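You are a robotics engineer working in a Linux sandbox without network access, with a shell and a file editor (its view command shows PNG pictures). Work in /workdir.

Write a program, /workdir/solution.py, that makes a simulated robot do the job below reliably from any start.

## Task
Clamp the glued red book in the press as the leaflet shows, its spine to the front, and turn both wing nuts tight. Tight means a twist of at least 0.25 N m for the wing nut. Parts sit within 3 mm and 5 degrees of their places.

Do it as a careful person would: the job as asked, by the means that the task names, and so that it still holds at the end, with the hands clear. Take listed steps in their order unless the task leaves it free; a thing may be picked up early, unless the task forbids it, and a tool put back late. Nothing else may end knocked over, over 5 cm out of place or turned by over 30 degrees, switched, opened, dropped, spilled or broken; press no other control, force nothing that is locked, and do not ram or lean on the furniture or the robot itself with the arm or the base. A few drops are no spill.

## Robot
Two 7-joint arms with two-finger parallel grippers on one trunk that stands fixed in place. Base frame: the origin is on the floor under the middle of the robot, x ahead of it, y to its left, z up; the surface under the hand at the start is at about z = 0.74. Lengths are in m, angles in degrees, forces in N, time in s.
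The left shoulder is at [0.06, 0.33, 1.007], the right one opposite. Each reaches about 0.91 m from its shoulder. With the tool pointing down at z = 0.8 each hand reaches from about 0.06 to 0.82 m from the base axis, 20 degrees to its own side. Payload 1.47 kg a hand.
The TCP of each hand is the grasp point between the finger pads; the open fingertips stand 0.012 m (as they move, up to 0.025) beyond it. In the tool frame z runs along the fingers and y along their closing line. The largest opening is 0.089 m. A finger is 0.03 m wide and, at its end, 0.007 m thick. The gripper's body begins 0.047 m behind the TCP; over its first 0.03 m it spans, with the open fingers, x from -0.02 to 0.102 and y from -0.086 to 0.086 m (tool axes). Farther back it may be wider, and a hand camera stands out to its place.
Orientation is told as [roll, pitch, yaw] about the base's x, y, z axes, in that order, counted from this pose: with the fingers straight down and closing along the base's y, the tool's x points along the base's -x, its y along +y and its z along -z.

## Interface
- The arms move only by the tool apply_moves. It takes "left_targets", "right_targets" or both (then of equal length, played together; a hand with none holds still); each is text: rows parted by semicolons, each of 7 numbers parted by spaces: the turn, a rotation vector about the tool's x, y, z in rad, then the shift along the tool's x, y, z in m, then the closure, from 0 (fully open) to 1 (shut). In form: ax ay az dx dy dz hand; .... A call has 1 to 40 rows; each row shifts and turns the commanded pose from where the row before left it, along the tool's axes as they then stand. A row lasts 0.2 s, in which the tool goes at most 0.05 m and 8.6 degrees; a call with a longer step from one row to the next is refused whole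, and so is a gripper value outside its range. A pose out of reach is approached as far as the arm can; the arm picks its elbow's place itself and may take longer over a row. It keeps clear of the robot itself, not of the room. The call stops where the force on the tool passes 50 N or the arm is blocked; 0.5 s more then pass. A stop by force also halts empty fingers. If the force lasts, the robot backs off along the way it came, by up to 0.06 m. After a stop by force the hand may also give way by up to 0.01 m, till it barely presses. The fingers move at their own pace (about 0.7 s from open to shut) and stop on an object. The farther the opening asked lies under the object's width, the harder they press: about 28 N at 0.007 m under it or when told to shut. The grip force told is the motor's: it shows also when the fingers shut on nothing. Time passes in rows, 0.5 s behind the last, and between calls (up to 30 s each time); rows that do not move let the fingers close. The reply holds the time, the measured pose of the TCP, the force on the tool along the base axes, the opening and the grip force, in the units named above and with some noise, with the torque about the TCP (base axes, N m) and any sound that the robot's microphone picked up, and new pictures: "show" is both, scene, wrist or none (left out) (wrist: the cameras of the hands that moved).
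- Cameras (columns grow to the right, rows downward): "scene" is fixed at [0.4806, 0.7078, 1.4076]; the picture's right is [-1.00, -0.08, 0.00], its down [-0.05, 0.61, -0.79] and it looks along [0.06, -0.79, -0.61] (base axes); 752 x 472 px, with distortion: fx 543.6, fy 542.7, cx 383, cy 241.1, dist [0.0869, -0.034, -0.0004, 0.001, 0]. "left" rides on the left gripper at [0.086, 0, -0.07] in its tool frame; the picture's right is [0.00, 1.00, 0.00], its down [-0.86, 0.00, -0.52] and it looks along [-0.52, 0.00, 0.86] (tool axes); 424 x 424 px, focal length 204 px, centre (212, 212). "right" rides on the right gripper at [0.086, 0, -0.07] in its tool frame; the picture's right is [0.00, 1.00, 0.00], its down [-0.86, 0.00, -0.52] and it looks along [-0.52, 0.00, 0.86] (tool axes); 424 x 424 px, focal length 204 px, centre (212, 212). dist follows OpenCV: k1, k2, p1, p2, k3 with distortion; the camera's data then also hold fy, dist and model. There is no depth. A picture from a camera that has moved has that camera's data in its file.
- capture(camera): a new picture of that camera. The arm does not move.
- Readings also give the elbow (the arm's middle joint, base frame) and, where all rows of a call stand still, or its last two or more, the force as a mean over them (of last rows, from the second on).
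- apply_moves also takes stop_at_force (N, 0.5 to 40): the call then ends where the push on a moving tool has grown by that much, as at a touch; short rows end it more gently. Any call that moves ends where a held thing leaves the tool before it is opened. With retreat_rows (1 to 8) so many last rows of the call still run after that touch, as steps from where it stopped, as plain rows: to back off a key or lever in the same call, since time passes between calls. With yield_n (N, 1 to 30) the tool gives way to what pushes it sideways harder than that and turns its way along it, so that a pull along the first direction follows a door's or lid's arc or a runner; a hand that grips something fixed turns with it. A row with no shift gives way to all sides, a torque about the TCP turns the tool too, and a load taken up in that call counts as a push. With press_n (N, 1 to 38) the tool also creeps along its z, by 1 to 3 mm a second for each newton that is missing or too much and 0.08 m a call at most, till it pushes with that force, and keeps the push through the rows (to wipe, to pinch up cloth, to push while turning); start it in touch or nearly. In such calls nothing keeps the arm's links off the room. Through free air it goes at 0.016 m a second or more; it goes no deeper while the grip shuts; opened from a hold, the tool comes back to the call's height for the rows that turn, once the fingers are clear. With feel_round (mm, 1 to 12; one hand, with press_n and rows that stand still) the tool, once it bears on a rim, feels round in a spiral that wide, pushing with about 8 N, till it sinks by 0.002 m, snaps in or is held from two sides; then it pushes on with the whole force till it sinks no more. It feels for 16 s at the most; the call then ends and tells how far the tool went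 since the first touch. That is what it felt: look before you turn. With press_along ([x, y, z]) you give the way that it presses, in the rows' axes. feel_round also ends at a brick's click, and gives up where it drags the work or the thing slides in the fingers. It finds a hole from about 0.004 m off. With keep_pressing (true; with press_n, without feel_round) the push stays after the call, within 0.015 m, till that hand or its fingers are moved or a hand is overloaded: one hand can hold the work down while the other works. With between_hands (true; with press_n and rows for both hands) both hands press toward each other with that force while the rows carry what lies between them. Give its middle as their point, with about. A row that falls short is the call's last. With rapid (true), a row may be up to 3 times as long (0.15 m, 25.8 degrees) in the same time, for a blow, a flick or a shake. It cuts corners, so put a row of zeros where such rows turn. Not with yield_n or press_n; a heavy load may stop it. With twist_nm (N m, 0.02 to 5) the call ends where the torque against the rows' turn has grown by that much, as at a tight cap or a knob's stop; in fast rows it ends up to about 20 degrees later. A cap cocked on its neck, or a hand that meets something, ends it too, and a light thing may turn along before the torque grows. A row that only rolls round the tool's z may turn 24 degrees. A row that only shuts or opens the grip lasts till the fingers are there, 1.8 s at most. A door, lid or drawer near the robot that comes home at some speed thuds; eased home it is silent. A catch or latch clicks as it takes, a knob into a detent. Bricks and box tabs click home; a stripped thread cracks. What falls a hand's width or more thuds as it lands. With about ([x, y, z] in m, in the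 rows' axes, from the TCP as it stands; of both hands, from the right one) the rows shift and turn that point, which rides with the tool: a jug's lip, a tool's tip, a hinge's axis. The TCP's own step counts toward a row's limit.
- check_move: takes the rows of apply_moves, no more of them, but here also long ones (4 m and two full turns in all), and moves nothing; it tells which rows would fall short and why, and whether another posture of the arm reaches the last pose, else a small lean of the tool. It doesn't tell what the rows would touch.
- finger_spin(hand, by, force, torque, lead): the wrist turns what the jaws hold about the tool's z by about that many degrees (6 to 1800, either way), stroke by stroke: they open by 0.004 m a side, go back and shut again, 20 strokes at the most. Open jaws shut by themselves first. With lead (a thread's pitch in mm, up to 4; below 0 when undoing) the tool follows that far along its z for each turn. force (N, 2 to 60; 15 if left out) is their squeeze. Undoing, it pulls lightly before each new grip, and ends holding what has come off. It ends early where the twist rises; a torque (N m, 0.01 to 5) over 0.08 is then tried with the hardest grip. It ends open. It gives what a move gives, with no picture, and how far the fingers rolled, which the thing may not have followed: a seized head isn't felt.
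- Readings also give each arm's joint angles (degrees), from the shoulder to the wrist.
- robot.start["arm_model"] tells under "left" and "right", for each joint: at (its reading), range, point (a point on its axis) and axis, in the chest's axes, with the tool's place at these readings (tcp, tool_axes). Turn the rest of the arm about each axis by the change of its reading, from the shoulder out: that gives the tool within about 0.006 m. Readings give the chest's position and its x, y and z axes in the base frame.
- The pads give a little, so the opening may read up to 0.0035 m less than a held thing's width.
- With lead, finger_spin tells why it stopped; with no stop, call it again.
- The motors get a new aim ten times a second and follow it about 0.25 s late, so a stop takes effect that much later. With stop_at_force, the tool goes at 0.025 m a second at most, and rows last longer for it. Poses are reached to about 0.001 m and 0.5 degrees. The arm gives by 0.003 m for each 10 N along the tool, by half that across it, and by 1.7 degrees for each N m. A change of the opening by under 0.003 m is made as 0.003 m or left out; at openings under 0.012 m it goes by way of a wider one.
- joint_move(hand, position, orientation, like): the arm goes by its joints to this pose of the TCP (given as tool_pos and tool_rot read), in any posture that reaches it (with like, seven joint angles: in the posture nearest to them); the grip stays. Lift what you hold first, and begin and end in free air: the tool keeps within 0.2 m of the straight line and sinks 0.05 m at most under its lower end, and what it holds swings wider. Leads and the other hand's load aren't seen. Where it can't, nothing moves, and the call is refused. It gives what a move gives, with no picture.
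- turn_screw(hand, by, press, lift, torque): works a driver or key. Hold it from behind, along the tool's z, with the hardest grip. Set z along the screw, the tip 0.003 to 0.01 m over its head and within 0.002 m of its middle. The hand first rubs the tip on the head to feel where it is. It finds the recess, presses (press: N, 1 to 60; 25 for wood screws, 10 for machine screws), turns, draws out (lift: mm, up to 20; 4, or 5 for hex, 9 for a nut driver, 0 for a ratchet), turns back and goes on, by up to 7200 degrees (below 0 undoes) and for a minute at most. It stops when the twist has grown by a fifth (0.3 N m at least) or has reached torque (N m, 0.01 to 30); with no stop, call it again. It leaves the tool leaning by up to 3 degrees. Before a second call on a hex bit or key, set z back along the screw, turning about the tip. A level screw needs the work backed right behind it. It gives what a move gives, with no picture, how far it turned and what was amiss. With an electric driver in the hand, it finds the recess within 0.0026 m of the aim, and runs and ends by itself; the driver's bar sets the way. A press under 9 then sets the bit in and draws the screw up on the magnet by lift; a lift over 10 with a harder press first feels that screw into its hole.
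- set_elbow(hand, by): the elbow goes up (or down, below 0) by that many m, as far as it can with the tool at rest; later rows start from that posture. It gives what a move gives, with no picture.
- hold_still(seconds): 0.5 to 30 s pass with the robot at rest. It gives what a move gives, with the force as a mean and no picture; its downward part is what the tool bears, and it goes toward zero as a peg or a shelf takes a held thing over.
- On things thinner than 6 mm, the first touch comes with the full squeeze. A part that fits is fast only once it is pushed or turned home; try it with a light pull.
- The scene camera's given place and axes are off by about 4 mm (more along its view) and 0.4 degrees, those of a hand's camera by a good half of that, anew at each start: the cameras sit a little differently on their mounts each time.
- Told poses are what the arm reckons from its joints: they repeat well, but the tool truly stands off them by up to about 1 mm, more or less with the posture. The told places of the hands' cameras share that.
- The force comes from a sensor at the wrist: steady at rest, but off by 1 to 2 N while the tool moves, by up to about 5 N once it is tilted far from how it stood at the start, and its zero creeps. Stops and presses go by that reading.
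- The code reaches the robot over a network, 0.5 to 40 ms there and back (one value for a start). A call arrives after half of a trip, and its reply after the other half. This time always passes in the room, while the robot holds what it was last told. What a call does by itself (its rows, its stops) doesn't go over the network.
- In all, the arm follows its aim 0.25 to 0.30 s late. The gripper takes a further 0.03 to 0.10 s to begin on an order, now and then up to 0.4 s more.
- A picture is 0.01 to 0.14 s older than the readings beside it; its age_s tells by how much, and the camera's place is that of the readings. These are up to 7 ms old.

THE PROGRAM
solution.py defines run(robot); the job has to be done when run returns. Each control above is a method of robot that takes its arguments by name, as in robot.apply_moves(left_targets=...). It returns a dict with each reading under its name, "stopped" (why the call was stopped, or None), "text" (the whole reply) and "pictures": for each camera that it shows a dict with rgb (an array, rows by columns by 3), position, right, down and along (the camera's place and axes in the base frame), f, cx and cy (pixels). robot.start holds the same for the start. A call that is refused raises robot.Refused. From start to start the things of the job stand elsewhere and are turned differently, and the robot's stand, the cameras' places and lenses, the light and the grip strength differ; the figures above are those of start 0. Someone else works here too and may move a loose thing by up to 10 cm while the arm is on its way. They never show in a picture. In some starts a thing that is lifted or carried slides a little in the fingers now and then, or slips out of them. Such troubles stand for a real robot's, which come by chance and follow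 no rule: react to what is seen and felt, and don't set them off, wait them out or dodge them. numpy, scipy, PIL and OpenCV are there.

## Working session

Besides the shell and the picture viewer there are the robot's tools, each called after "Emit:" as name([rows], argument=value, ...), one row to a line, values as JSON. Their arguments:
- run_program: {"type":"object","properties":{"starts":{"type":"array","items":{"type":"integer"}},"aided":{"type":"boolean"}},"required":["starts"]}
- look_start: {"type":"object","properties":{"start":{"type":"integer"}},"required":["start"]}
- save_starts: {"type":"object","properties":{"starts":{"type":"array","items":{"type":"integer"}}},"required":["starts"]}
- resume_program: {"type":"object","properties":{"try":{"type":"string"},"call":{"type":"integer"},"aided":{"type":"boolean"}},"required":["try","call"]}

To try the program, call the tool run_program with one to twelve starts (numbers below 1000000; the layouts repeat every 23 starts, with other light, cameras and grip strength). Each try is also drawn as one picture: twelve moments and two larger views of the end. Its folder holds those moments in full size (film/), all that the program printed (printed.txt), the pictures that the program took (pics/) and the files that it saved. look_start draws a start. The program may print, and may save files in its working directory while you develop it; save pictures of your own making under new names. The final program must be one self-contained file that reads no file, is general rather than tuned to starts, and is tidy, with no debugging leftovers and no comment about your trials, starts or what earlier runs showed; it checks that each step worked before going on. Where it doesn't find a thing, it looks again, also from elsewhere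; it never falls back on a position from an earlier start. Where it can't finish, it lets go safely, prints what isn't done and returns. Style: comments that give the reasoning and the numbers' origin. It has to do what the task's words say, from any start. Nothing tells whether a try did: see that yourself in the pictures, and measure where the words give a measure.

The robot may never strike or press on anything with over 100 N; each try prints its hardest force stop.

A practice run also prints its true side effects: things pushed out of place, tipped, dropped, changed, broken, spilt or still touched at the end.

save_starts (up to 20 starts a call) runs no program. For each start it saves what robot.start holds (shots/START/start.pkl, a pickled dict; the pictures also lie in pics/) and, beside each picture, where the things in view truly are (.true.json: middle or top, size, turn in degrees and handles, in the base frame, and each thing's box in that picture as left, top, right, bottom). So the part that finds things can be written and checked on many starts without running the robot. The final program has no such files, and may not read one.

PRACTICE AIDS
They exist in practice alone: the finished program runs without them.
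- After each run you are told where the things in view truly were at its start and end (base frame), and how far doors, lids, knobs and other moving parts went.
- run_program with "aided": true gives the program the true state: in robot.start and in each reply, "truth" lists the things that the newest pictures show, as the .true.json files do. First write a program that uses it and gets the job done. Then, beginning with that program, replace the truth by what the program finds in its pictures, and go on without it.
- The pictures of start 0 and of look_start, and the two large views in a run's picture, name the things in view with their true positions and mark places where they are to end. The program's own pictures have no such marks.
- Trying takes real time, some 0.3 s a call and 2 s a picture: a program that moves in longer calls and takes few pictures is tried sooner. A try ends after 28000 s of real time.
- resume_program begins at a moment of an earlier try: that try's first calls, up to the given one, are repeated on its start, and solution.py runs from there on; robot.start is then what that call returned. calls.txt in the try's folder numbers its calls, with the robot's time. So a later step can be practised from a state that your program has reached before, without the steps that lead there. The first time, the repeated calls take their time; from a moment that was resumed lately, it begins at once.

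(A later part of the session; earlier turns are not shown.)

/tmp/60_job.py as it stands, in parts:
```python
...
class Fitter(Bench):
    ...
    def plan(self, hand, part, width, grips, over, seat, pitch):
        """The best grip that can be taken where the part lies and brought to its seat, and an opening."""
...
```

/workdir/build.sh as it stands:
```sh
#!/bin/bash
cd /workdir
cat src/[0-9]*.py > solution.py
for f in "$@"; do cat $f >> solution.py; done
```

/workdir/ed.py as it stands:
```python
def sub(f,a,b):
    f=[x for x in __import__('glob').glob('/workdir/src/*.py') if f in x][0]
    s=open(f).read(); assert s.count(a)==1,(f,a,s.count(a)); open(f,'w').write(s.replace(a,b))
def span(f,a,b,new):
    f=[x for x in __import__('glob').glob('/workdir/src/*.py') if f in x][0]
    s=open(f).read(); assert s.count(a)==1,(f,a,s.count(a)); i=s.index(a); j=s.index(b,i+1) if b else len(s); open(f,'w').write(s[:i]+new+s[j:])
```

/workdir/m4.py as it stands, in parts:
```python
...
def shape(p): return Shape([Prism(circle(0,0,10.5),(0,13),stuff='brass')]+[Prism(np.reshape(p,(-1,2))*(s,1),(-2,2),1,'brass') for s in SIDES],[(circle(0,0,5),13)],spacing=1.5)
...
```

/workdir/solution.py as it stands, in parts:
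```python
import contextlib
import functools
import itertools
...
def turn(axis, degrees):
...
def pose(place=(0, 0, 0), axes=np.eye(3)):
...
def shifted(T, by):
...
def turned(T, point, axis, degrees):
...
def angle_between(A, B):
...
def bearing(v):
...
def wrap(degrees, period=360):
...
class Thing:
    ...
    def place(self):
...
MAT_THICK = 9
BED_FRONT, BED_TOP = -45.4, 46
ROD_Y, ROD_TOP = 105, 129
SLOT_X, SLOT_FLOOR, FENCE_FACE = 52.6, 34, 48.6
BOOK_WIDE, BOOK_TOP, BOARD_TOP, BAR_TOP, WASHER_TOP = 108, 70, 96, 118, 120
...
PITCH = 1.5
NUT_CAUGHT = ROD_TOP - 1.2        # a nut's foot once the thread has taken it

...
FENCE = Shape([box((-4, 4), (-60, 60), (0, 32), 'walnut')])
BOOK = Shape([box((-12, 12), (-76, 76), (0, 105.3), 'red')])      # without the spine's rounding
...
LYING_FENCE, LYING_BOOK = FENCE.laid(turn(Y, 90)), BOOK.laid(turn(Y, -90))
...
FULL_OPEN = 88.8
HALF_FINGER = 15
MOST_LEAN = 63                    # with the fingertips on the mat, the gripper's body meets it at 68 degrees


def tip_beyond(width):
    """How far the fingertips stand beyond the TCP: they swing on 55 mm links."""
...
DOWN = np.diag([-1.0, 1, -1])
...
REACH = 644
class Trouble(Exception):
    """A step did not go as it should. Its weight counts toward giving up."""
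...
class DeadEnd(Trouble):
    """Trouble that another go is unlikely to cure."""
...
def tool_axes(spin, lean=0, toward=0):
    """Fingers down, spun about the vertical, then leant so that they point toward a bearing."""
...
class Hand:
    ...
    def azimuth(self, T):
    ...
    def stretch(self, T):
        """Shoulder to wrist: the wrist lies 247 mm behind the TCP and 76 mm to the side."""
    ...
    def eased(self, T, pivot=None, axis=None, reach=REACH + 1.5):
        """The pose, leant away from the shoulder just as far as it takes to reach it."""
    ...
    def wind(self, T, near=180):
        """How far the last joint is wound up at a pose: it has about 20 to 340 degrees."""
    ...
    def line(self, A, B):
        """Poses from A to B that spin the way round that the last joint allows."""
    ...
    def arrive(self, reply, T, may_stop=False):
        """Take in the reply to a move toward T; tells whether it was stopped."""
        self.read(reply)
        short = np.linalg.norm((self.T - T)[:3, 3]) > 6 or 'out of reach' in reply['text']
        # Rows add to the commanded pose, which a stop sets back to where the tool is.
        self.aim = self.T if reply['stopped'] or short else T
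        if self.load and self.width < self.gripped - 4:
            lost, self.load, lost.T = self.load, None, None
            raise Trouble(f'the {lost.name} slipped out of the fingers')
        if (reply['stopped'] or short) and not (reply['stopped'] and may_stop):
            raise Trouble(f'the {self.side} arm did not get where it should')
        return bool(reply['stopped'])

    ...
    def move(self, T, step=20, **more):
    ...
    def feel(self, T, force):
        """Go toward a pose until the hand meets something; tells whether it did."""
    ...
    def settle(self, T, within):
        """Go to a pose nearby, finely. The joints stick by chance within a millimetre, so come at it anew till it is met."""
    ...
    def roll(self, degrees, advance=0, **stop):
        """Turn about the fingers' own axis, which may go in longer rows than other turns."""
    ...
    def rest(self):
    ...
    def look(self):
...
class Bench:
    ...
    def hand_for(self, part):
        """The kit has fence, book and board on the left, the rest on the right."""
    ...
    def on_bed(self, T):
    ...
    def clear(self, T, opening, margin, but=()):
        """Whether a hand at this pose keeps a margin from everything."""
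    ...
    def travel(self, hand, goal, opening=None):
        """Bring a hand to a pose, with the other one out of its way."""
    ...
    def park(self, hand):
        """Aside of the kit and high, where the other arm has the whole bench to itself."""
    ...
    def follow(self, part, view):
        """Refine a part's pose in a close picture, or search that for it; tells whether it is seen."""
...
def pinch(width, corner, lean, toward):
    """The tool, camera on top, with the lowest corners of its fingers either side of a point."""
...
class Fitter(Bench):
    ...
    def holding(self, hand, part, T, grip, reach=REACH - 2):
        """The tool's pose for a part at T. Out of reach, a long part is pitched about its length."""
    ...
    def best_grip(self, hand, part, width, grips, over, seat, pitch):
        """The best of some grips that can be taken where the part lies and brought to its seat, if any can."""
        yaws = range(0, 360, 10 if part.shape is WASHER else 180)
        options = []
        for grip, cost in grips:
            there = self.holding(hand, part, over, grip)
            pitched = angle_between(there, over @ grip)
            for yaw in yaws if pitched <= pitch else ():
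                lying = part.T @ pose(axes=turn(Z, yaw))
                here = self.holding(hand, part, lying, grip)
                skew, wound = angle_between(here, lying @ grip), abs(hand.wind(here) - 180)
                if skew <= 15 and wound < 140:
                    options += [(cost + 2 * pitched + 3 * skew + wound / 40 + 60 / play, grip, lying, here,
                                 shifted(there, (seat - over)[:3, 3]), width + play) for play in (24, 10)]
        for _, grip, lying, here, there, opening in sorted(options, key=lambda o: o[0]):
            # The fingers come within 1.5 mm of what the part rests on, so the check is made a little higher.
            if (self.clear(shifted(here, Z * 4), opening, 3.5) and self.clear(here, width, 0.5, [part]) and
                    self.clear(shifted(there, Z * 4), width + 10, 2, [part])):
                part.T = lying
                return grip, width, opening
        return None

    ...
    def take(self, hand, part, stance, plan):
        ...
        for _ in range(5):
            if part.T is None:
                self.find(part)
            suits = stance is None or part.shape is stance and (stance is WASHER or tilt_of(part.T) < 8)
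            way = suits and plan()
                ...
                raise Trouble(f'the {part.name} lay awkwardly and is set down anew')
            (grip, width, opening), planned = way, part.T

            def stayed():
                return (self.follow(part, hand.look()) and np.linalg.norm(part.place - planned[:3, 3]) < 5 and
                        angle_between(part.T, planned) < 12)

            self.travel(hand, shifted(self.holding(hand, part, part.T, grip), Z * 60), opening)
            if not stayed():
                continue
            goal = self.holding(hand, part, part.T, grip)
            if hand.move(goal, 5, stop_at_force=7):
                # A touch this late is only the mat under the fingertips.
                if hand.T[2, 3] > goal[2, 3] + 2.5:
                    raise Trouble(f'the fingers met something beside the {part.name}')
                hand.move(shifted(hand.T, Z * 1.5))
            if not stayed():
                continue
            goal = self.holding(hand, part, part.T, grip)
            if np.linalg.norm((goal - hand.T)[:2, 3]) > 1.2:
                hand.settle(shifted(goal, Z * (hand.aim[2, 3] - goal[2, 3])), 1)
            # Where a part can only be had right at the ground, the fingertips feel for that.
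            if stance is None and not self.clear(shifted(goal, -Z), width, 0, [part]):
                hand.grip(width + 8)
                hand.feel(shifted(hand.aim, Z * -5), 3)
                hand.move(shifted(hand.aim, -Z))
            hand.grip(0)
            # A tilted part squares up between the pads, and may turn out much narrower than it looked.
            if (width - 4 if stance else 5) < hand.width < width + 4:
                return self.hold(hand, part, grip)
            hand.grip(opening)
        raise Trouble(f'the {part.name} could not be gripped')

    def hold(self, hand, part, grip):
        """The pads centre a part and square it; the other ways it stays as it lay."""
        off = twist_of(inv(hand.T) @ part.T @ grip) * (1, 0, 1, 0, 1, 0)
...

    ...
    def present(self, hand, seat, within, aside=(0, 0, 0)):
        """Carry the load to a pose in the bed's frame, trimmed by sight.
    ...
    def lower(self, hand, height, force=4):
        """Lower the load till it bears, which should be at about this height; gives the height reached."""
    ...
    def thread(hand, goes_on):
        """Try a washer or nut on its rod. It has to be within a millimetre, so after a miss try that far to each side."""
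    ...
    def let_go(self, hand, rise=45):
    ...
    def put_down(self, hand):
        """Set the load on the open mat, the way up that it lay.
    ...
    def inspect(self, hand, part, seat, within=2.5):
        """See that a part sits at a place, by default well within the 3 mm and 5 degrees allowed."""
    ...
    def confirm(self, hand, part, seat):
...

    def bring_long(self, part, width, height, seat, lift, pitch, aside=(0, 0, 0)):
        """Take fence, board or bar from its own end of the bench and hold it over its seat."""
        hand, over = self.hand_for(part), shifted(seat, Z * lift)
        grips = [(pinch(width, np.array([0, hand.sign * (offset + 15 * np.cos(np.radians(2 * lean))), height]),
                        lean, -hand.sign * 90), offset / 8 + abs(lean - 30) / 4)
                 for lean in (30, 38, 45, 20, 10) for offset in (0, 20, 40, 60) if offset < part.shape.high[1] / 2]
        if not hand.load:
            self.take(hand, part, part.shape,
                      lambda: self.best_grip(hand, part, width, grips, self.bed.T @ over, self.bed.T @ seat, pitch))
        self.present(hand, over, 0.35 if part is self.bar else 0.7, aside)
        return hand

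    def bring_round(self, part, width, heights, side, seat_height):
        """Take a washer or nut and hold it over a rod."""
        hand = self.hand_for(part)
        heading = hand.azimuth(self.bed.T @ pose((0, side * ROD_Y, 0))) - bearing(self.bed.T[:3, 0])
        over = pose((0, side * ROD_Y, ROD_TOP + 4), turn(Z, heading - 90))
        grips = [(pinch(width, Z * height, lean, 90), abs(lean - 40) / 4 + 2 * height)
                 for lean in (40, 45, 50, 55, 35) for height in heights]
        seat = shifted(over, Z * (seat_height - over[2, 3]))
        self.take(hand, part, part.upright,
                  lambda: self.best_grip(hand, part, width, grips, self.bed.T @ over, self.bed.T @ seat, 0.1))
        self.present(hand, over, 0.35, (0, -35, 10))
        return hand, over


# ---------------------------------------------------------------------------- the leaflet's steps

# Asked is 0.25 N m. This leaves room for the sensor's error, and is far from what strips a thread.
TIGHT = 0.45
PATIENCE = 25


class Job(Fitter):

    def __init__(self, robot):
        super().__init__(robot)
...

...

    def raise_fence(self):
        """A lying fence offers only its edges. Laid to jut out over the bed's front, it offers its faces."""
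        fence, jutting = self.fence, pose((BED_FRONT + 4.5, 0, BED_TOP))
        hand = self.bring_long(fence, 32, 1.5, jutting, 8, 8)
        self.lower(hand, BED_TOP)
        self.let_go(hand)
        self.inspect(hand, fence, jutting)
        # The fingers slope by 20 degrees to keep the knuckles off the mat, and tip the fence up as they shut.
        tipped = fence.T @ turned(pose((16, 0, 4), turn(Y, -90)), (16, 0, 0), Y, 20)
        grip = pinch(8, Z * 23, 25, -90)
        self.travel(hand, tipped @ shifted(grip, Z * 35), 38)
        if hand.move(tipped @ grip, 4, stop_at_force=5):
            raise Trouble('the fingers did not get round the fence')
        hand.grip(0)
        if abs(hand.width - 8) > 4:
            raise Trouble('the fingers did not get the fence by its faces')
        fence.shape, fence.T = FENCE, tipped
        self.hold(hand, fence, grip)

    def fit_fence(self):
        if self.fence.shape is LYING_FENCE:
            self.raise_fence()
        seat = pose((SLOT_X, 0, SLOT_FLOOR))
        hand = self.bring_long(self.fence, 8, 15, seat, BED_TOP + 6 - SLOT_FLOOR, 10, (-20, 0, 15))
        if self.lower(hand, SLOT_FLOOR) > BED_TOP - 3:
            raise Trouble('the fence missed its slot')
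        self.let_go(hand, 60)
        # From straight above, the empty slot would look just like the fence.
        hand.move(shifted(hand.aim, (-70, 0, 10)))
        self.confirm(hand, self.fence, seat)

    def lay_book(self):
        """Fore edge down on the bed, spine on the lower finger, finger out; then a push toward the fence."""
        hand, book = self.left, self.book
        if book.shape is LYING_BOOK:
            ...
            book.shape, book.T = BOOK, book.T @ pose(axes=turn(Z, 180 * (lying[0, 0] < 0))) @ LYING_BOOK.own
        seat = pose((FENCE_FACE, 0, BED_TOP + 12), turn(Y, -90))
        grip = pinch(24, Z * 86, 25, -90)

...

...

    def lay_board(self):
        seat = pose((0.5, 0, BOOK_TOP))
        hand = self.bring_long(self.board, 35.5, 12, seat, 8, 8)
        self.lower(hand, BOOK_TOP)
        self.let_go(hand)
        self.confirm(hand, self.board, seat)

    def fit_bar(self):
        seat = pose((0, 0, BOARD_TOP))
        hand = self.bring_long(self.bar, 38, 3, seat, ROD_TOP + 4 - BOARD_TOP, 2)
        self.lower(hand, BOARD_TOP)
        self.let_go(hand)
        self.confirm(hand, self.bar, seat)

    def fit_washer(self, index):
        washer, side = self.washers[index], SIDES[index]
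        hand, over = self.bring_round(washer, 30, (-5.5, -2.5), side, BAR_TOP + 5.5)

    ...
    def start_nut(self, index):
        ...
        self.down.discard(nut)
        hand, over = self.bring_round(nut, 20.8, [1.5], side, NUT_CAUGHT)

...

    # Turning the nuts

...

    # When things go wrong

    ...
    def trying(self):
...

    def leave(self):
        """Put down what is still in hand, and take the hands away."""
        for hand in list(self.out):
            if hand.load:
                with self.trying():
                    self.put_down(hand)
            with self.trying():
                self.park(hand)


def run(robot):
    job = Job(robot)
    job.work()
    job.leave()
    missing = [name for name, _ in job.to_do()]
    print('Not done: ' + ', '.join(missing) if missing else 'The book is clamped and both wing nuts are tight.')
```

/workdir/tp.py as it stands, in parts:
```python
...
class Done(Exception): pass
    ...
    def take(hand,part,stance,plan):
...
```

```bash
cd /workdir && cp -r src src_046 && python3 - <<'E'
from ed import *
sub('10_', "import contextlib\n", '''"""Clamp the red book in the book press, as the leaflet shows.

The leaflet's order: fence into its slot, book against it with the spine to the front, pressing
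board, cross bar, washers, wing nuts. Each part is found by fitting a model of it to the edges in
the pictures of the hands' cameras, and those are first calibrated on the press itself. A part is
looked at before it is gripped, again in the hand beside its goal, and once more after it is let go;
the last millimetres go by touch. A step that fails is backed out of and begun anew by looking.

Lengths are in mm, angles in degrees, forces in N and twists in N m. Poses are 4 x 4 matrices.
"""
import contextlib
''')

# --- take
span('60_', "            (grip, width, opening), planned = way, part.T", "    def hold(self", '''            (grip, width, opening), planned = way, part.T

            def stayed():
                # The open fingers leave 5 mm a side at least. A part that has moved further needs a new plan.
                return (self.follow(part, hand.look()) and np.linalg.norm(part.place - planned[:3, 3]) < 5 and
                        angle_between(part.T, planned) < 12)

            self.travel(hand, shifted(self.holding(hand, part, part.T, grip), Z * 60), opening)
            if not stayed():
                continue
            goal = self.holding(hand, part, part.T, grip)
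            if hand.move(goal, 5, stop_at_force=7):
                # A touch within the last 2.5 mm is only the mat under the fingertips.
                if hand.T[2, 3] > goal[2, 3] + 2.5:
                    raise Trouble(f'the fingers met something beside the {part.name}')
                hand.move(shifted(hand.T, Z * 1.5))
            if not stayed():
                continue
            goal = self.holding(hand, part, part.T, grip)
            if np.linalg.norm((goal - hand.T)[:2, 3]) > 1.2:
                hand.settle(shifted(goal, Z * (hand.aim[2, 3] - goal[2, 3])), 1)
            # Where a part can only be had right at the ground, the fingertips feel for that.
            if stance is None and not self.clear(shifted(goal, -Z), width, 0, [part]):
                hand.grip(width + 8)
                hand.feel(shifted(hand.aim, Z * -5), 3)
                hand.move(shifted(hand.aim, -Z))
            hand.grip(0)
            # A tilted part squares up between the pads, and may turn out much narrower than it looked.
            if (width - PAD_GIVE if stance else 5) < hand.width < width + PAD_GIVE:
                return self.hold(hand, part, grip)
            hand.grip(opening)
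        raise Trouble(f'the {part.name} could not be gripped')

''')
sub('20_', "HALF_FINGER = 15\n", "HALF_FINGER = 15\nPAD_GIVE = 4                      # an opening may read 3.5 mm under the width of what is held\n")
sub('40_', "self.width < self.gripped - 4:", "self.width < self.gripped - PAD_GIVE:")
sub('60_', '''        """The best of some grips that can be taken where the part lies and brought to its seat, if any can."""
''', '''        """The cheapest of some grips that can be taken where the part lies and brought to its seat, if any can.

        Over the seat the part may hang askew by pitch degrees at the most. To its own cost a grip adds
        for that, for a skew at the taking, for a wrist that is wound far, and for little play in the opening.
        """
''')
sub('60_', '''            # The fingers come within 1.5 mm of what the part rests on, so the check is made a little higher.
''', '''            # The fingers come within 1.5 mm of what the part rests on, so wider margins are checked 4 mm higher.
''')
span('60_', "    def bring_long(self", "# ---------------------------------------------------------------------------- the leaflet", '''    def bring_long(self, part, width, height, seat, lift, pitch, aside=(0, 0, 0)):
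        """Take fence, board or bar from its own end of the bench and hold it lift over its seat.

        The fingertips go down to height on the part. They lean along it, best by 30 degrees: that saves
        reach, and brings the camera straight over the load and its goal.
        """
        hand, over = self.hand_for(part), shifted(seat, Z * lift)
        grips = [(pinch(width, np.array([0, hand.sign * (offset + HALF_FINGER * np.cos(np.radians(2 * lean))), height]),
                        lean, -hand.sign * 90), offset / 8 + abs(lean - 30) / 4)
                 for lean in (30, 38, 45, 20, 10) for offset in (0, 20, 40, 60) if offset < part.shape.high[1] / 2]
        if not hand.load:
            self.take(hand, part, part.shape,
                      lambda: self.best_grip(hand, part, width, grips, self.bed.T @ over, self.bed.T @ seat, pitch))
        # The bar's holes are 0.35 mm wider than the rods on each side.
        self.present(hand, over, 0.35 if part is self.bar else 0.7, aside)
        return hand

    def bring_round(self, part, width, heights, side, seat_height):
        """Take a washer or nut by its rim, the fingertips at one of some heights on it, and hold it over a rod.

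        Leant by 40 degrees or more, away from the shoulder, the right hand reaches either rod, and its camera
        looks straight down through the part.
        """
        hand = self.hand_for(part)
        heading = hand.azimuth(self.bed.T @ pose((0, side * ROD_Y, 0))) - bearing(self.bed.T[:3, 0])
        over = pose((0, side * ROD_Y, ROD_TOP + 4), turn(Z, heading - 90))
        grips = [(pinch(width, Z * height, lean, 90), abs(lean - 40) / 4 + 2 * height)
                 for lean in (40, 45, 50, 55, 35) for height in heights]
        seat = shifted(over, Z * (seat_height - over[2, 3]))
        self.take(hand, part, part.upright,
                  lambda: self.best_grip(hand, part, width, grips, self.bed.T @ over, self.bed.T @ seat, 0.1))
        self.present(hand, over, 0.35, (0, -35, 10))
        return hand, over


''')
span('60_', "# Asked is 0.25 N m.", "class Job", '''# Asked is 0.25 N m. This leaves room for the sensor's error, and is far from what strips a thread.
TIGHT = 0.45
# The weight of mishaps at which the job is given up: many small ones, or three dead ends.
PATIENCE = 25


''')
span('60_', "    def raise_fence(self", "    def lay_book(self", '''    def raise_fence(self):
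        """A lying fence offers only its edges. Laid to jut out over the bed's front, it offers its faces."""
        # 11.5 of its 32 mm jut out, so its middle is safely borne.
        fence, jutting = self.fence, pose((BED_FRONT + 4.5, 0, BED_TOP))
        hand = self.bring_long(fence, 32, 1.5, jutting, 8, 8)
        self.lower(hand, BED_TOP)
        self.let_go(hand)
        self.inspect(hand, fence, jutting)
        # The fingers slope by 20 degrees to keep the knuckles off the mat, and tip the fence up as they shut.
        tipped = fence.T @ turned(pose((16, 0, 4), turn(Y, -90)), (16, 0, 0), Y, 20)
        grip = pinch(8, Z * 23, 25, -90)
        self.travel(hand, tipped @ shifted(grip, Z * 35), 38)
        if hand.move(tipped @ grip, 4, stop_at_force=5):
            raise Trouble('the fingers did not get round the fence')
        hand.grip(0)
        if abs(hand.width - 8) > PAD_GIVE:
            raise Trouble('the fingers did not get the fence by its faces')
        fence.shape, fence.T = FENCE, tipped
        self.hold(hand, fence, grip)

    def fit_fence(self):
        if self.fence.shape is LYING_FENCE:
            self.raise_fence()
        seat = pose((SLOT_X, 0, SLOT_FLOOR))
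        # The slot is 12 deep, and the fingertips stay 3 over the bed.
        hand = self.bring_long(self.fence, 8, 15, seat, BED_TOP + 6 - SLOT_FLOOR, 10, (-20, 0, 15))
        if self.lower(hand, SLOT_FLOOR) > BED_TOP - 3:
            raise Trouble('the fence missed its slot')
        self.let_go(hand, 60)
        # From straight above, the empty slot would look just like the fence.
        hand.move(shifted(hand.aim, (-70, 0, 10)))
        self.confirm(hand, self.fence, seat)

''')
span('60_', "        seat = pose((FENCE_FACE, 0, BED_TOP + 12), turn(Y, -90))", "    def lay_board(self", '''        # The book is 24 thick, and is held 22 deep at its spine.
        middle = BED_TOP + 12
        bed, seat, grip = self.bed.T, pose((FENCE_FACE, 0, middle), turn(Y, -90)), pinch(24, Z * 86, 25, -90)

        def fingertip(opening, x, z):
            """The tool with the foremost corner of its lower pad at a place in the bed's frame."""
            axes = (tilted @ grip)[:3, :3]
            corner = (-HALF_FINGER, -opening / 2 * np.sign(axes[2, 1]), tip_beyond(opening))
            return bed @ pose((x, 0, z) - axes @ corner, axes)

        # The fore edge comes down at x = 30, so that the spine juts out over the bed's front with room for the
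        # finger under it. The slope is the least that keeps the lower knuckle off whatever lies before the press.
        for slope in (20, 25, 30, 35, 40):
            tilted = turned(shifted(seat, X * (30 - FENCE_FACE)), (30, 0, BED_TOP), Y, slope)
            low = BED_TOP - 3 - 13 * np.tan(np.radians(slope))
            if all(self.clear(fingertip(50, x, low), 50, 3, [book]) for x in (-62, -75, -90)):
                break
        else:
            raise DeadEnd('there is no room for the hand in front of the press')

        if angle_between(book.T, self.bed.T @ seat) > 45:
            # Only this way round does the title end up on the left, as in the leaflet.
            self.take(hand, book, BOOK, lambda: self.clear(book.T @ grip, 48, 3) and
                      abs(hand.wind(book.T @ grip) - 180) < 150 and (grip, 24, 48))
            self.present(hand, shifted(tilted, Z * 10), 0.7)
            self.lower(hand, tilted[2, 3], 3)
            bed, hand.load, book.T = self.bed.T, None, self.bed.T @ seat
            hand.grip(34)
            hand.move(fingertip(50, -62, low), 3, opening=50)
            hand.move(fingertip(50, -90, low))
            hand.move(fingertip(0, -90, middle), opening=0)
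        else:
            self.travel(hand, fingertip(0, min(-90, at(self.on_bed(book.T), Z * BOOK_WIDE)[0] - 15), middle), 0)

        # The fence is loose in its slot and tips at a touch too light to feel. So the first push
        # stays short by more than the arm can err, and a look from above tells what is missing.
        spine = FENCE_FACE - BOOK_WIDE - 2
        for _ in range(4):
            hand.feel(fingertip(0, spine, middle), 6)
            hand.move(shifted(hand.aim, X * -15))
            self.travel(hand, self.bed.T @ pose((10, 30, 160), tool_axes(90, 30, -90)), FULL_OPEN)
            self.inspect(hand, book, seat, 8)
            gap = FENCE_FACE - at(self.on_bed(book.T), [(0, -60, 0), (0, 60, 0)])[:, 0].max()
            if gap < 1.3:
                return self.confirm(hand, book, seat)
            spine += gap - 0.5
            self.travel(hand, fingertip(0, -90, middle), 0)
        raise Trouble('the book does not go up to the fence')

''')
span('60_', "    def lay_board(self", "    def fit_washer(self", '''    def lay_board(self):
        """Held by its batten, the board goes midway between the rods, 1 mm short of the fence."""
        seat = pose((0.5, 0, BOOK_TOP))
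        hand = self.bring_long(self.board, 35.5, 12, seat, 8, 8)
        self.lower(hand, BOOK_TOP)
        self.let_go(hand)
        self.confirm(hand, self.board, seat)

    def fit_bar(self):
        """Held level within 2 degrees, so that both rods enter at once. Once they have, it slides down by itself."""
        seat = pose((0, 0, BOARD_TOP))
        hand = self.bring_long(self.bar, 38, 3, seat, ROD_TOP + 4 - BOARD_TOP, 2)
        self.lower(hand, BOARD_TOP)
        self.let_go(hand)
        self.confirm(hand, self.bar, seat)

''')
span('60_', "    # Turning the nuts", "    # When things go wrong", '''    # Turning the nuts. Clockwise from above is a falling spin, and a rising roll about the tool's z.

    @staticmethod
    def over_nut(hand, nut, spin, width, gap):
        """The tool upright round a nut, or leant just enough to reach it, its lowest corner a gap over the nut's foot."""
        middle = at(nut.T, Z * 10)
        axes = hand.eased(pose(middle + Z * 18, tool_axes(spin)), middle, reach=REACH - 2)[:3, :3]
        dip = (HALF_FINGER + 2) * np.linalg.norm(axes[:2, 2])
        return pose(middle + axes[:, 2] * (10 - gap - dip - tip_beyond(width)), axes)

    def hand_at(self, nut):
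        """The hand that is out already, if it reaches the nut upright; else the nearer one."""
        T = pose(nut.place + Z * 30, DOWN)
        return min(self.hands, key=lambda hand: max(hand.stretch(T), REACH - 2) - 0.01 * (hand in self.out))

    def screw(self, nut, degrees):
        """Book-keeping: a nut has been turned clockwise."""
        self.seats[nut] = self.seats[nut] @ pose(-Z * PITCH * degrees / 360, turn(Z, -degrees))
        nut.T = self.bed.T @ self.seats[nut]

    def watch_nut(self, hand, nut):
        """Go over a nut and see how its wings stand and how far down it is."""
        self.travel(hand, self.over_nut(hand, nut, hand.azimuth(nut.T) + 180, PAST_WINGS, 40), PAST_WINGS)
        self.confirm(hand, nut, self.seats[nut])

    @staticmethod
    def straddle(hand, T):
        hand.play(hand.line(hand.aim, shifted(T, Z * 35)))
        if hand.move(T, 5, stop_at_force=7):
            raise Trouble('the fingers met something beside a nut')

    def run_down(self, index):
        """Spin a nut to half a millimetre over its washer, so that the bar stays level for the other one.

        The fingers serve as a loose spanner, 28 mm wide: they push the wings round without holding the hub,
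        and so drag no rod along. They meet the wings 37 degrees ahead of them, and start 10 short of that.
        """
        nut = self.nuts[index]
        hand = self.hand_at(nut)
        self.watch_nut(hand, nut)
        to_go = (self.seats[nut][2, 3] - WASHER_TOP - 0.5) / PITCH * 360
        # Strokes of half a turn lie about the middle of the last joint's range.
        end, spin = hand.azimuth(nut.T) + 180 - 95, None
        while to_go > 5:
            start = end + 110 + wrap(bearing(nut.T[:3, 1]) - 27 - end - 110, 180)
            degrees = min(start - end - 10, to_go)
            if spin is None:
                self.straddle(hand, self.over_nut(hand, nut, start, 28, 5))
            else:
                hand.roll(spin - start)
            hand.grip(28)
            bears = hand.roll(degrees + 10, PITCH * degrees / 360, twist_nm=0.3)
            hand.grip(PAST_WINGS)
            self.screw(nut, degrees)
            spin, to_go = start - degrees - 10, 0 if bears else to_go - degrees
        self.down.add(nut)

    def twist_nut(self, nut):
        """Tighten a nut in strokes of 72 degrees with the fingers shut on its hub; gives how far it turned.

        The hub slips in the pads until the wings bear, 24 degrees behind the tool; a stroke starts 9 short of that.
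        """
        hand = self.hand_at(nut)
        self.watch_nut(hand, nut)
        middle, total = hand.azimuth(nut.T) + 180, 0
        for stroke in range(12):
            spin = middle + 35 + wrap(bearing(nut.T[:3, 1]) - 15 - middle - 35, 180)
            # A leant tool swings about the rod with the nut; its lean is chosen for the middle of the stroke.
            T = turned(self.over_nut(hand, nut, spin - 35, HUB, 3), nut.place, Z, 35)
            if stroke == 0:
                self.straddle(hand, T)
            else:
                hand.play(hand.line(hand.aim, T))
            hand.settle(T, 0.5)
            slack = hand.torque[2]
            hand.grip(0)
            if abs(hand.width - HUB) > PAD_GIVE:
                raise Trouble('the fingers did not close on the hub of a nut')
            begun = hand.T

            def wound(degrees):
                return hand.eased(shifted(turned(begun, nut.place, Z, -degrees), -Z * PITCH * degrees / 360))

            hand.play([wound(a) for a in range(3, 73, 3)], twist_nm=0.3)
            # A stop takes the load off the hand, so the twist is built up anew and read at rest. Against a
            # tight nut it grows by 0.024 N m a degree.
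            for degrees in np.arange(angle_between(begun, hand.T) + 1, 77, 1.5):
                hand.play([wound(degrees)] * 3)
                if abs(hand.torque[2] - slack) > TIGHT:
                    break
            tight = abs(hand.torque[2] - slack) > TIGHT
            degrees = max(0, angle_between(begun, hand.T) - 9)
            hand.grip(PAST_WINGS)
            self.screw(nut, degrees)
            total += degrees
            if tight:
                return total
        raise Trouble('a wing nut does not get tight')

    def tighten(self):
        """In turn, since the bar rocks on the batten, until one is still tight after the other's turn."""
        for n, nut in zip(range(8), itertools.cycle(self.nuts[::-1])):
            # Building up the twist on a nut that stays put takes some 20 degrees of the tool.
            if self.twist_nut(nut) < 25 and n > 1:
                self.tight = True
                return
        raise Trouble('the wing nuts do not stay tight')

''')
sub('60_', "self.bring_round(nut, 20.8, [1.5]", "self.bring_round(nut, HUB, [1.5]")
sub('20_', "NUT_CAUGHT =", "HUB, PAST_WINGS = 20.8, 66        # the opening on a nut's hub, and one that lets its 52 mm wings pass\nNUT_CAUGHT =")
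span('60_', "    def leave(self", "def run(robot)", '''    def leave(self):
        """Put down what is still in hand, at worst on whatever is under it, and take the hands away."""
        for hand in list(self.out):
            with self.trying():
                if hand.load:
                    self.put_down(hand)
            with self.trying():
                if hand.load:
                    hand.feel(shifted(hand.aim, Z * (self.kit.place[2] - MAT_THICK - hand.aim[2, 3])), 3)
                    self.let_go(hand)
            with self.trying():
                self.park(hand)


''')
E
./build.sh; python3 -c "import solution"; python3 -m pyflakes solution.py 2>&1 | head; awk 'length>125{print FILENAME":"FNR": "length}' src/*.py; python3 tp.py 1 7
```

```text
python3.13: No module named pyflakes
src/30_vision.py:147: 129
src/40_arm.py:109: 126
src/50_bench.py:88: 126
src/60_job.py:219: 132
src/60_job.py:321: 131
1 [635  15] fe30/7+24k0|bo25/-3+24k0|pr30/7+24k0|cr30/-7+24k0|wa40/-4+24k0|wa40/-4+24k0|wi40/-5+24k0|wi40/-5+24k0 0s
7 [735 115] fe30/7+24k0|bo25/-3+24k3|pr30/7+24k0|cr45/-46+24k0|wa45/-7+24k0|wa40/-4+24k0|wi45/-7+24k0|wi40/-5+24k0 1s
```

```bash
cd /workdir && awk 'length>120{print FILENAME":"FNR": "$0}' src/*.py
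```

```text
src/20_kit.py:70:     solids += [Prism(side * (s, 1), (-half, half), 0) for s in SIDES for side, half in ((finger, HALF_FINGER), (links, 14))]
src/30_vision.py:145:             movers = [(i, thing.T, 1)] + [(len(things) + k, view.camera, -1) for k, h in enumerate(hands) if h is view.hand]
src/30_vision.py:147:                 J[:, 6 * k:6 * k + 6] = sign * np.c_[gain @ T[:3, :3], np.radians(np.cross(points - T[:3, 3], gain)) @ T[:3, :3]]
src/40_arm.py:109:             if self.arrive(self.robot.apply_moves(**{f'{self.side}_targets': self.rows(part)}, **stop), part[-1], bool(stop)):
src/40_arm.py:137:         """Go to a pose nearby, finely. The joints stick by chance within a millimetre, so come at it anew till it is met."""
src/40_arm.py:140:             self.play(self.straight(self.aim, shifted(aim, (-2, 2, 3)), 10) + [shifted(aim, (-2, -2, 3))] * 2 + [aim] * 2)
src/40_arm.py:179:         for like in np.linspace(joints, [*arm, 0, bend * np.cos(np.radians(roll)), np.clip(roll + spin, -160, 160)], 4)[1:]:
src/50_bench.py:88:                not any(Thing(part.name, part.shape, T @ hand.hold).touches(t, 8) for t in self.obstacles(part)) for T in way):
src/50_bench.py:100:         self.travel(hand, pose(at(self.kit.T, (x, hand.sign * y, z)), tool_axes(hand.sign * spin, lean, hand.sign * toward)),
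src/50_bench.py:158:         big = [t for t in self.things(self.fence, *self.nuts, *self.washers) if t.shape.main_stuff != part.shape.main_stuff]
src/50_bench.py:175:         """Search a picture for a part, upright or fallen, within xs by ys of the mat's frame; tells whether it is there.
src/50_bench.py:241:             if (part.T is None or differs) and share_of(leaning) > max(SURE, share + 0.1) and self.may_lie(leaning, part):
src/60_job.py:78:         groups += [itertools.product(spins, [turn(Z, b) @ X * lean for b in range(0, 360, 45)]) for lean in (15, 30, 45)]
src/60_job.py:189:         """Try a washer or nut on its rod. It has to be within a millimetre, so after a miss try that far to each side."""
src/60_job.py:219:                   [(x, hand.sign * y, 0) for y in range(195, 390, 25) for x in range(-150, -20 if part.upright is NUT else 50, 15)])
src/60_job.py:255:         if np.linalg.norm(off[:3]) > within or part.shape not in (WASHER, NUT) and np.linalg.norm(off[3:]) > 1.2 * within:
src/60_job.py:321:             steps += [(f'{side} {what}', functools.partial(step, i), parts[i] in done) for i, side in enumerate(('left', 'right'))]
src/60_job.py:463:         """The tool upright round a nut, or leant just enough to reach it, its lowest corner a gap over the nut's foot."""
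```

```bash
cd /workdir && ls && cat build.sh && wc -l src/*.py && awk 'length>120{print FILENAME":"FNR": "$0}' src/*.py
```

```text
build.sh
cl.sh
dbg.py
dev.py
drop.sh
ed.py
ev.sh
explib.py
head.sh
kin.py
lg.sh
log.txt
m1.pkl
m1.py
m2.py
m3.py
m4.py
meas.py
ov.py
pics
res.sh
runs
seq1.py
seq2.py
seq3.py
seq4.py
seq5.py
short.py
shots
solution.py
src
src_031
src_036
src_039
src_041
src_046
start0
t1.py
t10.py
t11.py
t12.py
t2.py
t3.py
t3p.py
t4.py
t5.py
t6.py
t7.py
t8.py
t9.py
tools.py
tp.py
tr.sh
v
x_drop.py
x_drop2.py
x_survey.py
x_tell.py
#!/bin/bash
cd /workdir
cat src/[0-9]*.py > solution.py
for f in "$@"; do cat $f >> solution.py; done
  181 src/10_geometry.py
   71 src/20_kit.py
  233 src/30_vision.py
  205 src/40_arm.py
  272 src/50_bench.py
  625 src/60_job.py
 1587 total
src/20_kit.py:70:     solids += [Prism(side * (s, 1), (-half, half), 0) for s in SIDES for side, half in ((finger, HALF_FINGER), (links, 14))]
src/30_vision.py:145:             movers = [(i, thing.T, 1)] + [(len(things) + k, view.camera, -1) for k, h in enumerate(hands) if h is view.hand]
src/30_vision.py:147:                 J[:, 6 * k:6 * k + 6] = sign * np.c_[gain @ T[:3, :3], np.radians(np.cross(points - T[:3, 3], gain)) @ T[:3, :3]]
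src/40_arm.py:109:             if self.arrive(self.robot.apply_moves(**{f'{self.side}_targets': self.rows(part)}, **stop), part[-1], bool(stop)):
src/40_arm.py:137:         """Go to a pose nearby, finely. The joints stick by chance within a millimetre, so come at it anew till it is met."""
src/40_arm.py:140:             self.play(self.straight(self.aim, shifted(aim, (-2, 2, 3)), 10) + [shifted(aim, (-2, -2, 3))] * 2 + [aim] * 2)
src/40_arm.py:179:         for like in np.linspace(joints, [*arm, 0, bend * np.cos(np.radians(roll)), np.clip(roll + spin, -160, 160)], 4)[1:]:
src/50_bench.py:88:                not any(Thing(part.name, part.shape, T @ hand.hold).touches(t, 8) for t in self.obstacles(part)) for T in way):
src/50_bench.py:100:         self.travel(hand, pose(at(self.kit.T, (x, hand.sign * y, z)), tool_axes(hand.sign * spin, lean, hand.sign * toward)),
src/50_bench.py:158:         big = [t for t in self.things(self.fence, *self.nuts, *self.washers) if t.shape.main_stuff != part.shape.main_stuff]
src/50_bench.py:175:         """Search a picture for a part, upright or fallen, within xs by ys of the mat's frame; tells whether it is there.
src/50_bench.py:241:             if (part.T is None or differs) and share_of(leaning) > max(SURE, share + 0.1) and self.may_lie(leaning, part):
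src/60_job.py:78:         groups += [itertools.product(spins, [turn(Z, b) @ X * lean for b in range(0, 360, 45)]) for lean in (15, 30, 45)]
src/60_job.py:189:         """Try a washer or nut on its rod. It has to be within a millimetre, so after a miss try that far to each side."""
src/60_job.py:219:                   [(x, hand.sign * y, 0) for y in range(195, 390, 25) for x in range(-150, -20 if part.upright is NUT else 50, 15)])
src/60_job.py:255:         if np.linalg.norm(off[:3]) > within or part.shape not in (WASHER, NUT) and np.linalg.norm(off[3:]) > 1.2 * within:
src/60_job.py:321:             steps += [(f'{side} {what}', functools.partial(step, i), parts[i] in done) for i, side in enumerate(('left', 'right'))]
src/60_job.py:463:         """The tool upright round a nut, or leant just enough to reach it, its lowest corner a gap over the nut's foot."""
```

```bash
cd /workdir && cat src/10_geometry.py src/20_kit.py
```

```text
"""Clamp the red book in the book press, as the leaflet shows.

The leaflet's order: fence into its slot, book against it with the spine to the front, pressing
board, cross bar, washers, wing nuts. Each part is found by fitting a model of it to the edges in
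the pictures of the hands' cameras, and those are first calibrated on the press itself. A part is
looked at before it is gripped, again in the hand beside its goal, and once more after it is let go;
the last millimetres go by touch. A step that fails is backed out of and begun anew by looking.

Lengths are in mm, angles in degrees, forces in N and twists in N m. Poses are 4 x 4 matrices.
"""
import contextlib
import functools
import itertools

import cv2
import numpy as np
from scipy.spatial.transform import Rotation

X, Y, Z = np.eye(3)


# ---------------------------------------------------------------------------- geometry

def rotation(vector):
    return Rotation.from_rotvec(vector, degrees=True).as_matrix()


def turn(axis, degrees):
    return rotation(degrees * unit(axis))


def unit(v):
    return v / (np.linalg.norm(v, axis=-1, keepdims=True) + 1e-12)


def pose(place=(0, 0, 0), axes=np.eye(3)):
    T = np.eye(4)
    T[:3, :3], T[:3, 3] = axes, place
    return T


def at(T, points):
    return np.asarray(points, float) @ T[:3, :3].T + T[:3, 3]


def inv(T):
    return np.linalg.inv(T)


def shifted(T, by):
    return pose(by) @ T


def turned(T, point, axis, degrees):
    return pose(point, turn(axis, degrees)) @ pose(-np.asarray(point)) @ T


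def twist_of(T):
    """Shift and rotation vector of a pose, as six numbers."""
    return np.r_[T[:3, 3], Rotation.from_matrix(T[:3, :3]).as_rotvec(degrees=True)]


def pose_of(twist):
    return pose(twist[:3], rotation(twist[3:]))


def angle_between(A, B):
    return np.linalg.norm(twist_of(inv(A) @ B)[3:])


def tilt_of(T):
    return np.degrees(np.arccos(min(T[2, 2], 1)))


def bearing(v):
    return np.degrees(np.arctan2(v[1], v[0]))


def wrap(degrees, period=360):
    return (degrees + period / 2) % period - period / 2


class Prism:
    """A convex solid: an outline swept along one axis, of one material."""

    def __init__(self, outline, span, axis=2, stuff=None, T=np.eye(4)):
        self.moved = functools.partial(Prism, outline, span, axis, stuff)
        ring = np.array(outline, float)
        n = len(ring)
        side = unit((np.roll(ring, -1, 0) - ring)[:, ::-1] * [1, -1])
        side *= np.sign(side[0] @ (ring[0] - ring.mean(0)))
        self.corners = at(T, np.vstack([np.insert(ring, axis, w, 1) for w in sorted(span)]))
        self.normals = np.vstack([np.insert(side, axis, 0, 1), -np.eye(3)[axis], np.eye(3)[axis]]) @ T[:3, :3].T
        self.offsets = (self.corners @ self.normals.T).max(0)
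        self.stuff = stuff
        self.edges = [(self.corners[a], self.corners[b], self.normals[f], self.normals[g])
                      for i in range(n) for a, b, f, g in ((i, (i + 1) % n, i, n),
                                                           (n + i, n + (i + 1) % n, i, n + 1),
                                                           (i, n + i, (i - 1) % n, i))]

    def gap(self, points):
        """Distance to the solid, negative inside; it errs on the small side near corners."""
        return (points @ self.normals.T - self.offsets).max(1)

    def hides(self, points, eye, grow):
        room = self.offsets + grow - points @ self.normals.T
        rate = (eye - points) @ self.normals.T
        t = room / np.where(abs(rate) < 1e-9, 1e-9, rate)
        return np.where(rate < 0, t, 0).max(1) < np.where(rate >= 0, t, 1).min(1)


def rectangle(xs, ys):
    return [(xs[0], ys[0]), (xs[1], ys[0]), (xs[1], ys[1]), (xs[0], ys[1])]


def circle(x, y, radius, n=24):
    a = np.arange(n) * 2 * np.pi / n
    return (x, y) + radius / np.cos(np.pi / n) ** 0.5 * np.c_[np.cos(a), np.sin(a)]


def box(xs, ys, zs, stuff=None):
    return Prism(rectangle(xs, ys), zs, 2, stuff)


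class Shape:
    """Solids, and the rims of holes in their top faces, with points spaced along all edges."""

    def __init__(self, solids, rims=(), spacing=4, own=np.eye(4)):
        self.solids, self.spacing, self.own, self.main_stuff = solids, spacing, own, solids[0].stuff
        # The book's cloth edges are rounded, so a quarter fewer of them can be found.
        self.crisp = 0.75 if self.main_stuff == 'red' else 1
        edges = [(*e, s.stuff) for s in solids for e in s.edges]
        for outline, z in rims:
            rim = np.insert(np.array(outline, float), 2, z, 1)
            edges += [(a, b, Z, Z, None) for a, b in zip(rim, np.roll(rim, 1, 0))]
        rows = []
        for a, b, f, g, stuff in edges:
            n = max(1, round(np.linalg.norm(b - a) / spacing))
            crease = f @ g < 0.7 or f is g
            rows += [(a + (b - a) * (i + 0.5) / n, unit(b - a), f, g, crease, stuff) for i in range(n)]
        (self.points, self.tangents, self.face_a, self.face_b,
         self.crease, self.stuff) = map(np.array, zip(*rows))
        self.corners = np.vstack([s.corners for s in solids])
        self.low, self.high = self.corners.min(0), self.corners.max(0)
        self.middle = (self.low + self.high) / 2
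        self.radius = np.linalg.norm(self.corners - self.middle, axis=1).max()

    def laid(self, axes):
        """The shape in another stance, again with its frame under its middle; own tells where the old frame is."""
        T = pose(-np.r_[(axes @ self.middle)[:2], (self.corners @ axes[2]).min()], axes)
        return Shape([s.moved(T) for s in self.solids], spacing=self.spacing, own=T)

    def touches(self, points, margin):
        points = points[((points > self.low - margin) & (points < self.high + margin)).all(1)]
        return len(points) > 0 and any(s.gap(points).min() < margin for s in self.solids)


class Thing:
    def __init__(self, name, shape, T=None):
        self.name, self.shape, self.T = name, shape, T
        self.upright = shape
        self.views = []                   # the pictures in which it was last found

    @property
    def place(self):
        return self.T[:3, 3]

    def hides(self, points, eye, grow):
        back = inv(self.T)
        points, eye = at(back, points), at(back, eye)
        return np.any([s.hides(points, eye, grow) for s in self.shape.solids], axis=0)

    def holds(self, point, margin):
        return self.shape.touches(at(inv(self.T), [point]), margin)

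    def touches(self, other, margin):
        """Whether the edges of either come within the margin of the other's solids."""
        apart = np.linalg.norm(at(self.T, self.shape.middle) - at(other.T, other.shape.middle))
        return apart < self.shape.radius + other.shape.radius + margin and any(
            a.shape.touches(at(inv(a.T) @ b.T, np.vstack([b.shape.corners, b.shape.points])), margin)
            for a, b in ((self, other), (other, self)))


# ---------------------------------------------------------------------------- the kit and the hand
# Sizes were measured on the parts. The bed's frame lies on the mat midway between the rods, with x
# toward the fence and y along the rods' line. A part's frame lies under its middle, with y along it.

SIDES = (1, -1)
QUADRANTS = list(itertools.product(SIDES, SIDES))
MAT_THICK = 9
BED_FRONT, BED_TOP = -45.4, 46
ROD_Y, ROD_TOP = 105, 129
SLOT_X, SLOT_FLOOR, FENCE_FACE = 52.6, 34, 48.6
BOOK_WIDE, BOOK_TOP, BOARD_TOP, BAR_TOP, WASHER_TOP = 108, 70, 96, 118, 120
STRIP_X, STRIP_YS, STRIP_TOP = -57, (-220, -320), 8
PITCH = 1.5
HUB, PAST_WINGS = 20.8, 66        # the opening on a nut's hub, and one that lets its 52 mm wings pass
NUT_CAUGHT = ROD_TOP - 1.2        # a nut's foot once the thread has taken it

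# The mat with what is fixed on it: pegs for fence and book, strips for the washers, stops for the bed.
KIT = Shape([box((-205, 95), (-420, 420), (-MAT_THICK, 0), 'mat')] +
            [box((-177 + a * 5, -177 + a * 12), (270 + b * 26, 270 + b * 44), (0, 10), 'beech') for a, b in QUADRANTS] +
            [box((40 + a * 13, 40 + a * 21), (270 + b * 41, 270 + b * 59), (0, 30), 'beech') for a, b in QUADRANTS] +
            [box((STRIP_X - 20, STRIP_X + 20), (y - 7.7, y + 7.7), (0, STRIP_TOP), 'beech') for y in STRIP_YS] +
            [box((a * x, a * 82.8), (b * y, b * 127.5), (0, 4.7), 'beech')
             for a, b in QUADRANTS for x, y in ((75.7, 96), (51, 120.8))], spacing=7)
SLOT = (rectangle((46.9, 58.5), (-61.7, 61.7)), BED_TOP)
BED = Shape([box((BED_FRONT, 67.8), (-125, 125), (22, BED_TOP), 'beech')] +
            [box((-75, 75), (s * 91, s * 119), (0, 22), 'beech') for s in SIDES] +
            [Prism(circle(0, s * ROD_Y, 5, 12), (BED_TOP, ROD_TOP - 0.5)) for s in SIDES], [SLOT])
STATION = Shape(KIT.solids + BED.solids, [SLOT], spacing=5)
# The table, and the space behind the mat in which the leaflet leans back.
TABLE = box((-250, 500), (-700, 700), (-60, -MAT_THICK))
ROOM = Shape([TABLE, Prism([(112, -9), (245, 270), (500, 270), (500, -9)], (-700, 700), 1)], spacing=100)

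FENCE = Shape([box((-4, 4), (-60, 60), (0, 32), 'walnut')])
BOOK = Shape([box((-12, 12), (-76, 76), (0, 105.3), 'red')])      # without the spine's rounding
BOARD = Shape([box((-47, 47), (-80, 80), (0, 10), 'beech'), box((-17.75, 17.75), (-65, 65), (10, 26), 'beech')])
BAR = Shape([box((-19, 19), (-125, 125), (0, 22), 'walnut')], [(circle(0, s * ROD_Y, 5.35), 22) for s in SIDES])
WASHER = Shape([Prism(circle(0, 0, 15, 36), (0, 2))], [(circle(0, 0, 5.2), 2)])
WING = np.array([(9, 1.2), (21, 8.7), (26, 18.7), (24.3, 23), (20, 25), (8.7, 12.7)])
NUT = Shape([Prism(circle(0, 0, 10.5), (0, 13), stuff='brass')] +
            [Prism(WING * (s, 1), (-1.7, 1.7), 0, 'brass') for s in SIDES], [(circle(0, 0, 5), 13)], spacing=2.5)

# How parts lie when they have fallen over. A nut lies on its hub's side, rolled till a wing is down,
# or on both wings and the hub's upper rim, or on its wings and leaning on something.
LYING_FENCE, LYING_BOOK = FENCE.laid(turn(Y, 90)), BOOK.laid(turn(Y, -90))
TUMBLED_NUTS = [NUT.laid(turn(Y, tilt) @ turn(Z, roll)) for tilt, roll in ((124, 0), (90, -17), (90, 17), (170, 0))]
FALLEN = {FENCE: [LYING_FENCE], BOOK: [LYING_BOOK], NUT: TUMBLED_NUTS}

FULL_OPEN = 88.8
HALF_FINGER = 15
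PAD_GIVE = 4                      # an opening may read 3.5 mm under the width of what is held
MOST_LEAN = 63                    # with the fingertips on the mat, the gripper's body meets it at 68 degrees


def tip_beyond(width):
    """How far the fingertips stand beyond the TCP: they swing on 55 mm links."""
    return np.sqrt(55 ** 2 - (width / 2 - 9.3) ** 2) - 30


@functools.cache
def hand_shape(width, with_camera=True):
    """The gripper at an opening, in its tool frame."""
    y, z = width / 2, tip_beyond(width)
    out, back = (np.interp(width, (0, 24, FULL_OPEN), v) for v in ((52, 63, 87), (-38, -45, -68)))
    finger = np.array([(y, z), (y + 7, z), (y + 13, z - 11), (y + 13, z - 45), (y, z - 45)])
    links = np.array([(y + 5, z - 45), (y + 13, z - 30), (y + 27, z - 38), (out, back), (out, back - 14), (20, -90)])
    solids = [box((-36, 36), (-51, 51), (-155, -48)), box((-57, -36), (-17, 17), (-119, -82)),
              box((-48, 48), (-48, 48), (-290, -155))]
    solids += [Prism(side * (s, 1), (-half, half), 0) for s in SIDES for side, half in ((finger, HALF_FINGER), (links, 14))]
    return Shape(solids + [box((36, 112), (-23, 23), (-102, -62))] * with_camera, spacing=6)
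```

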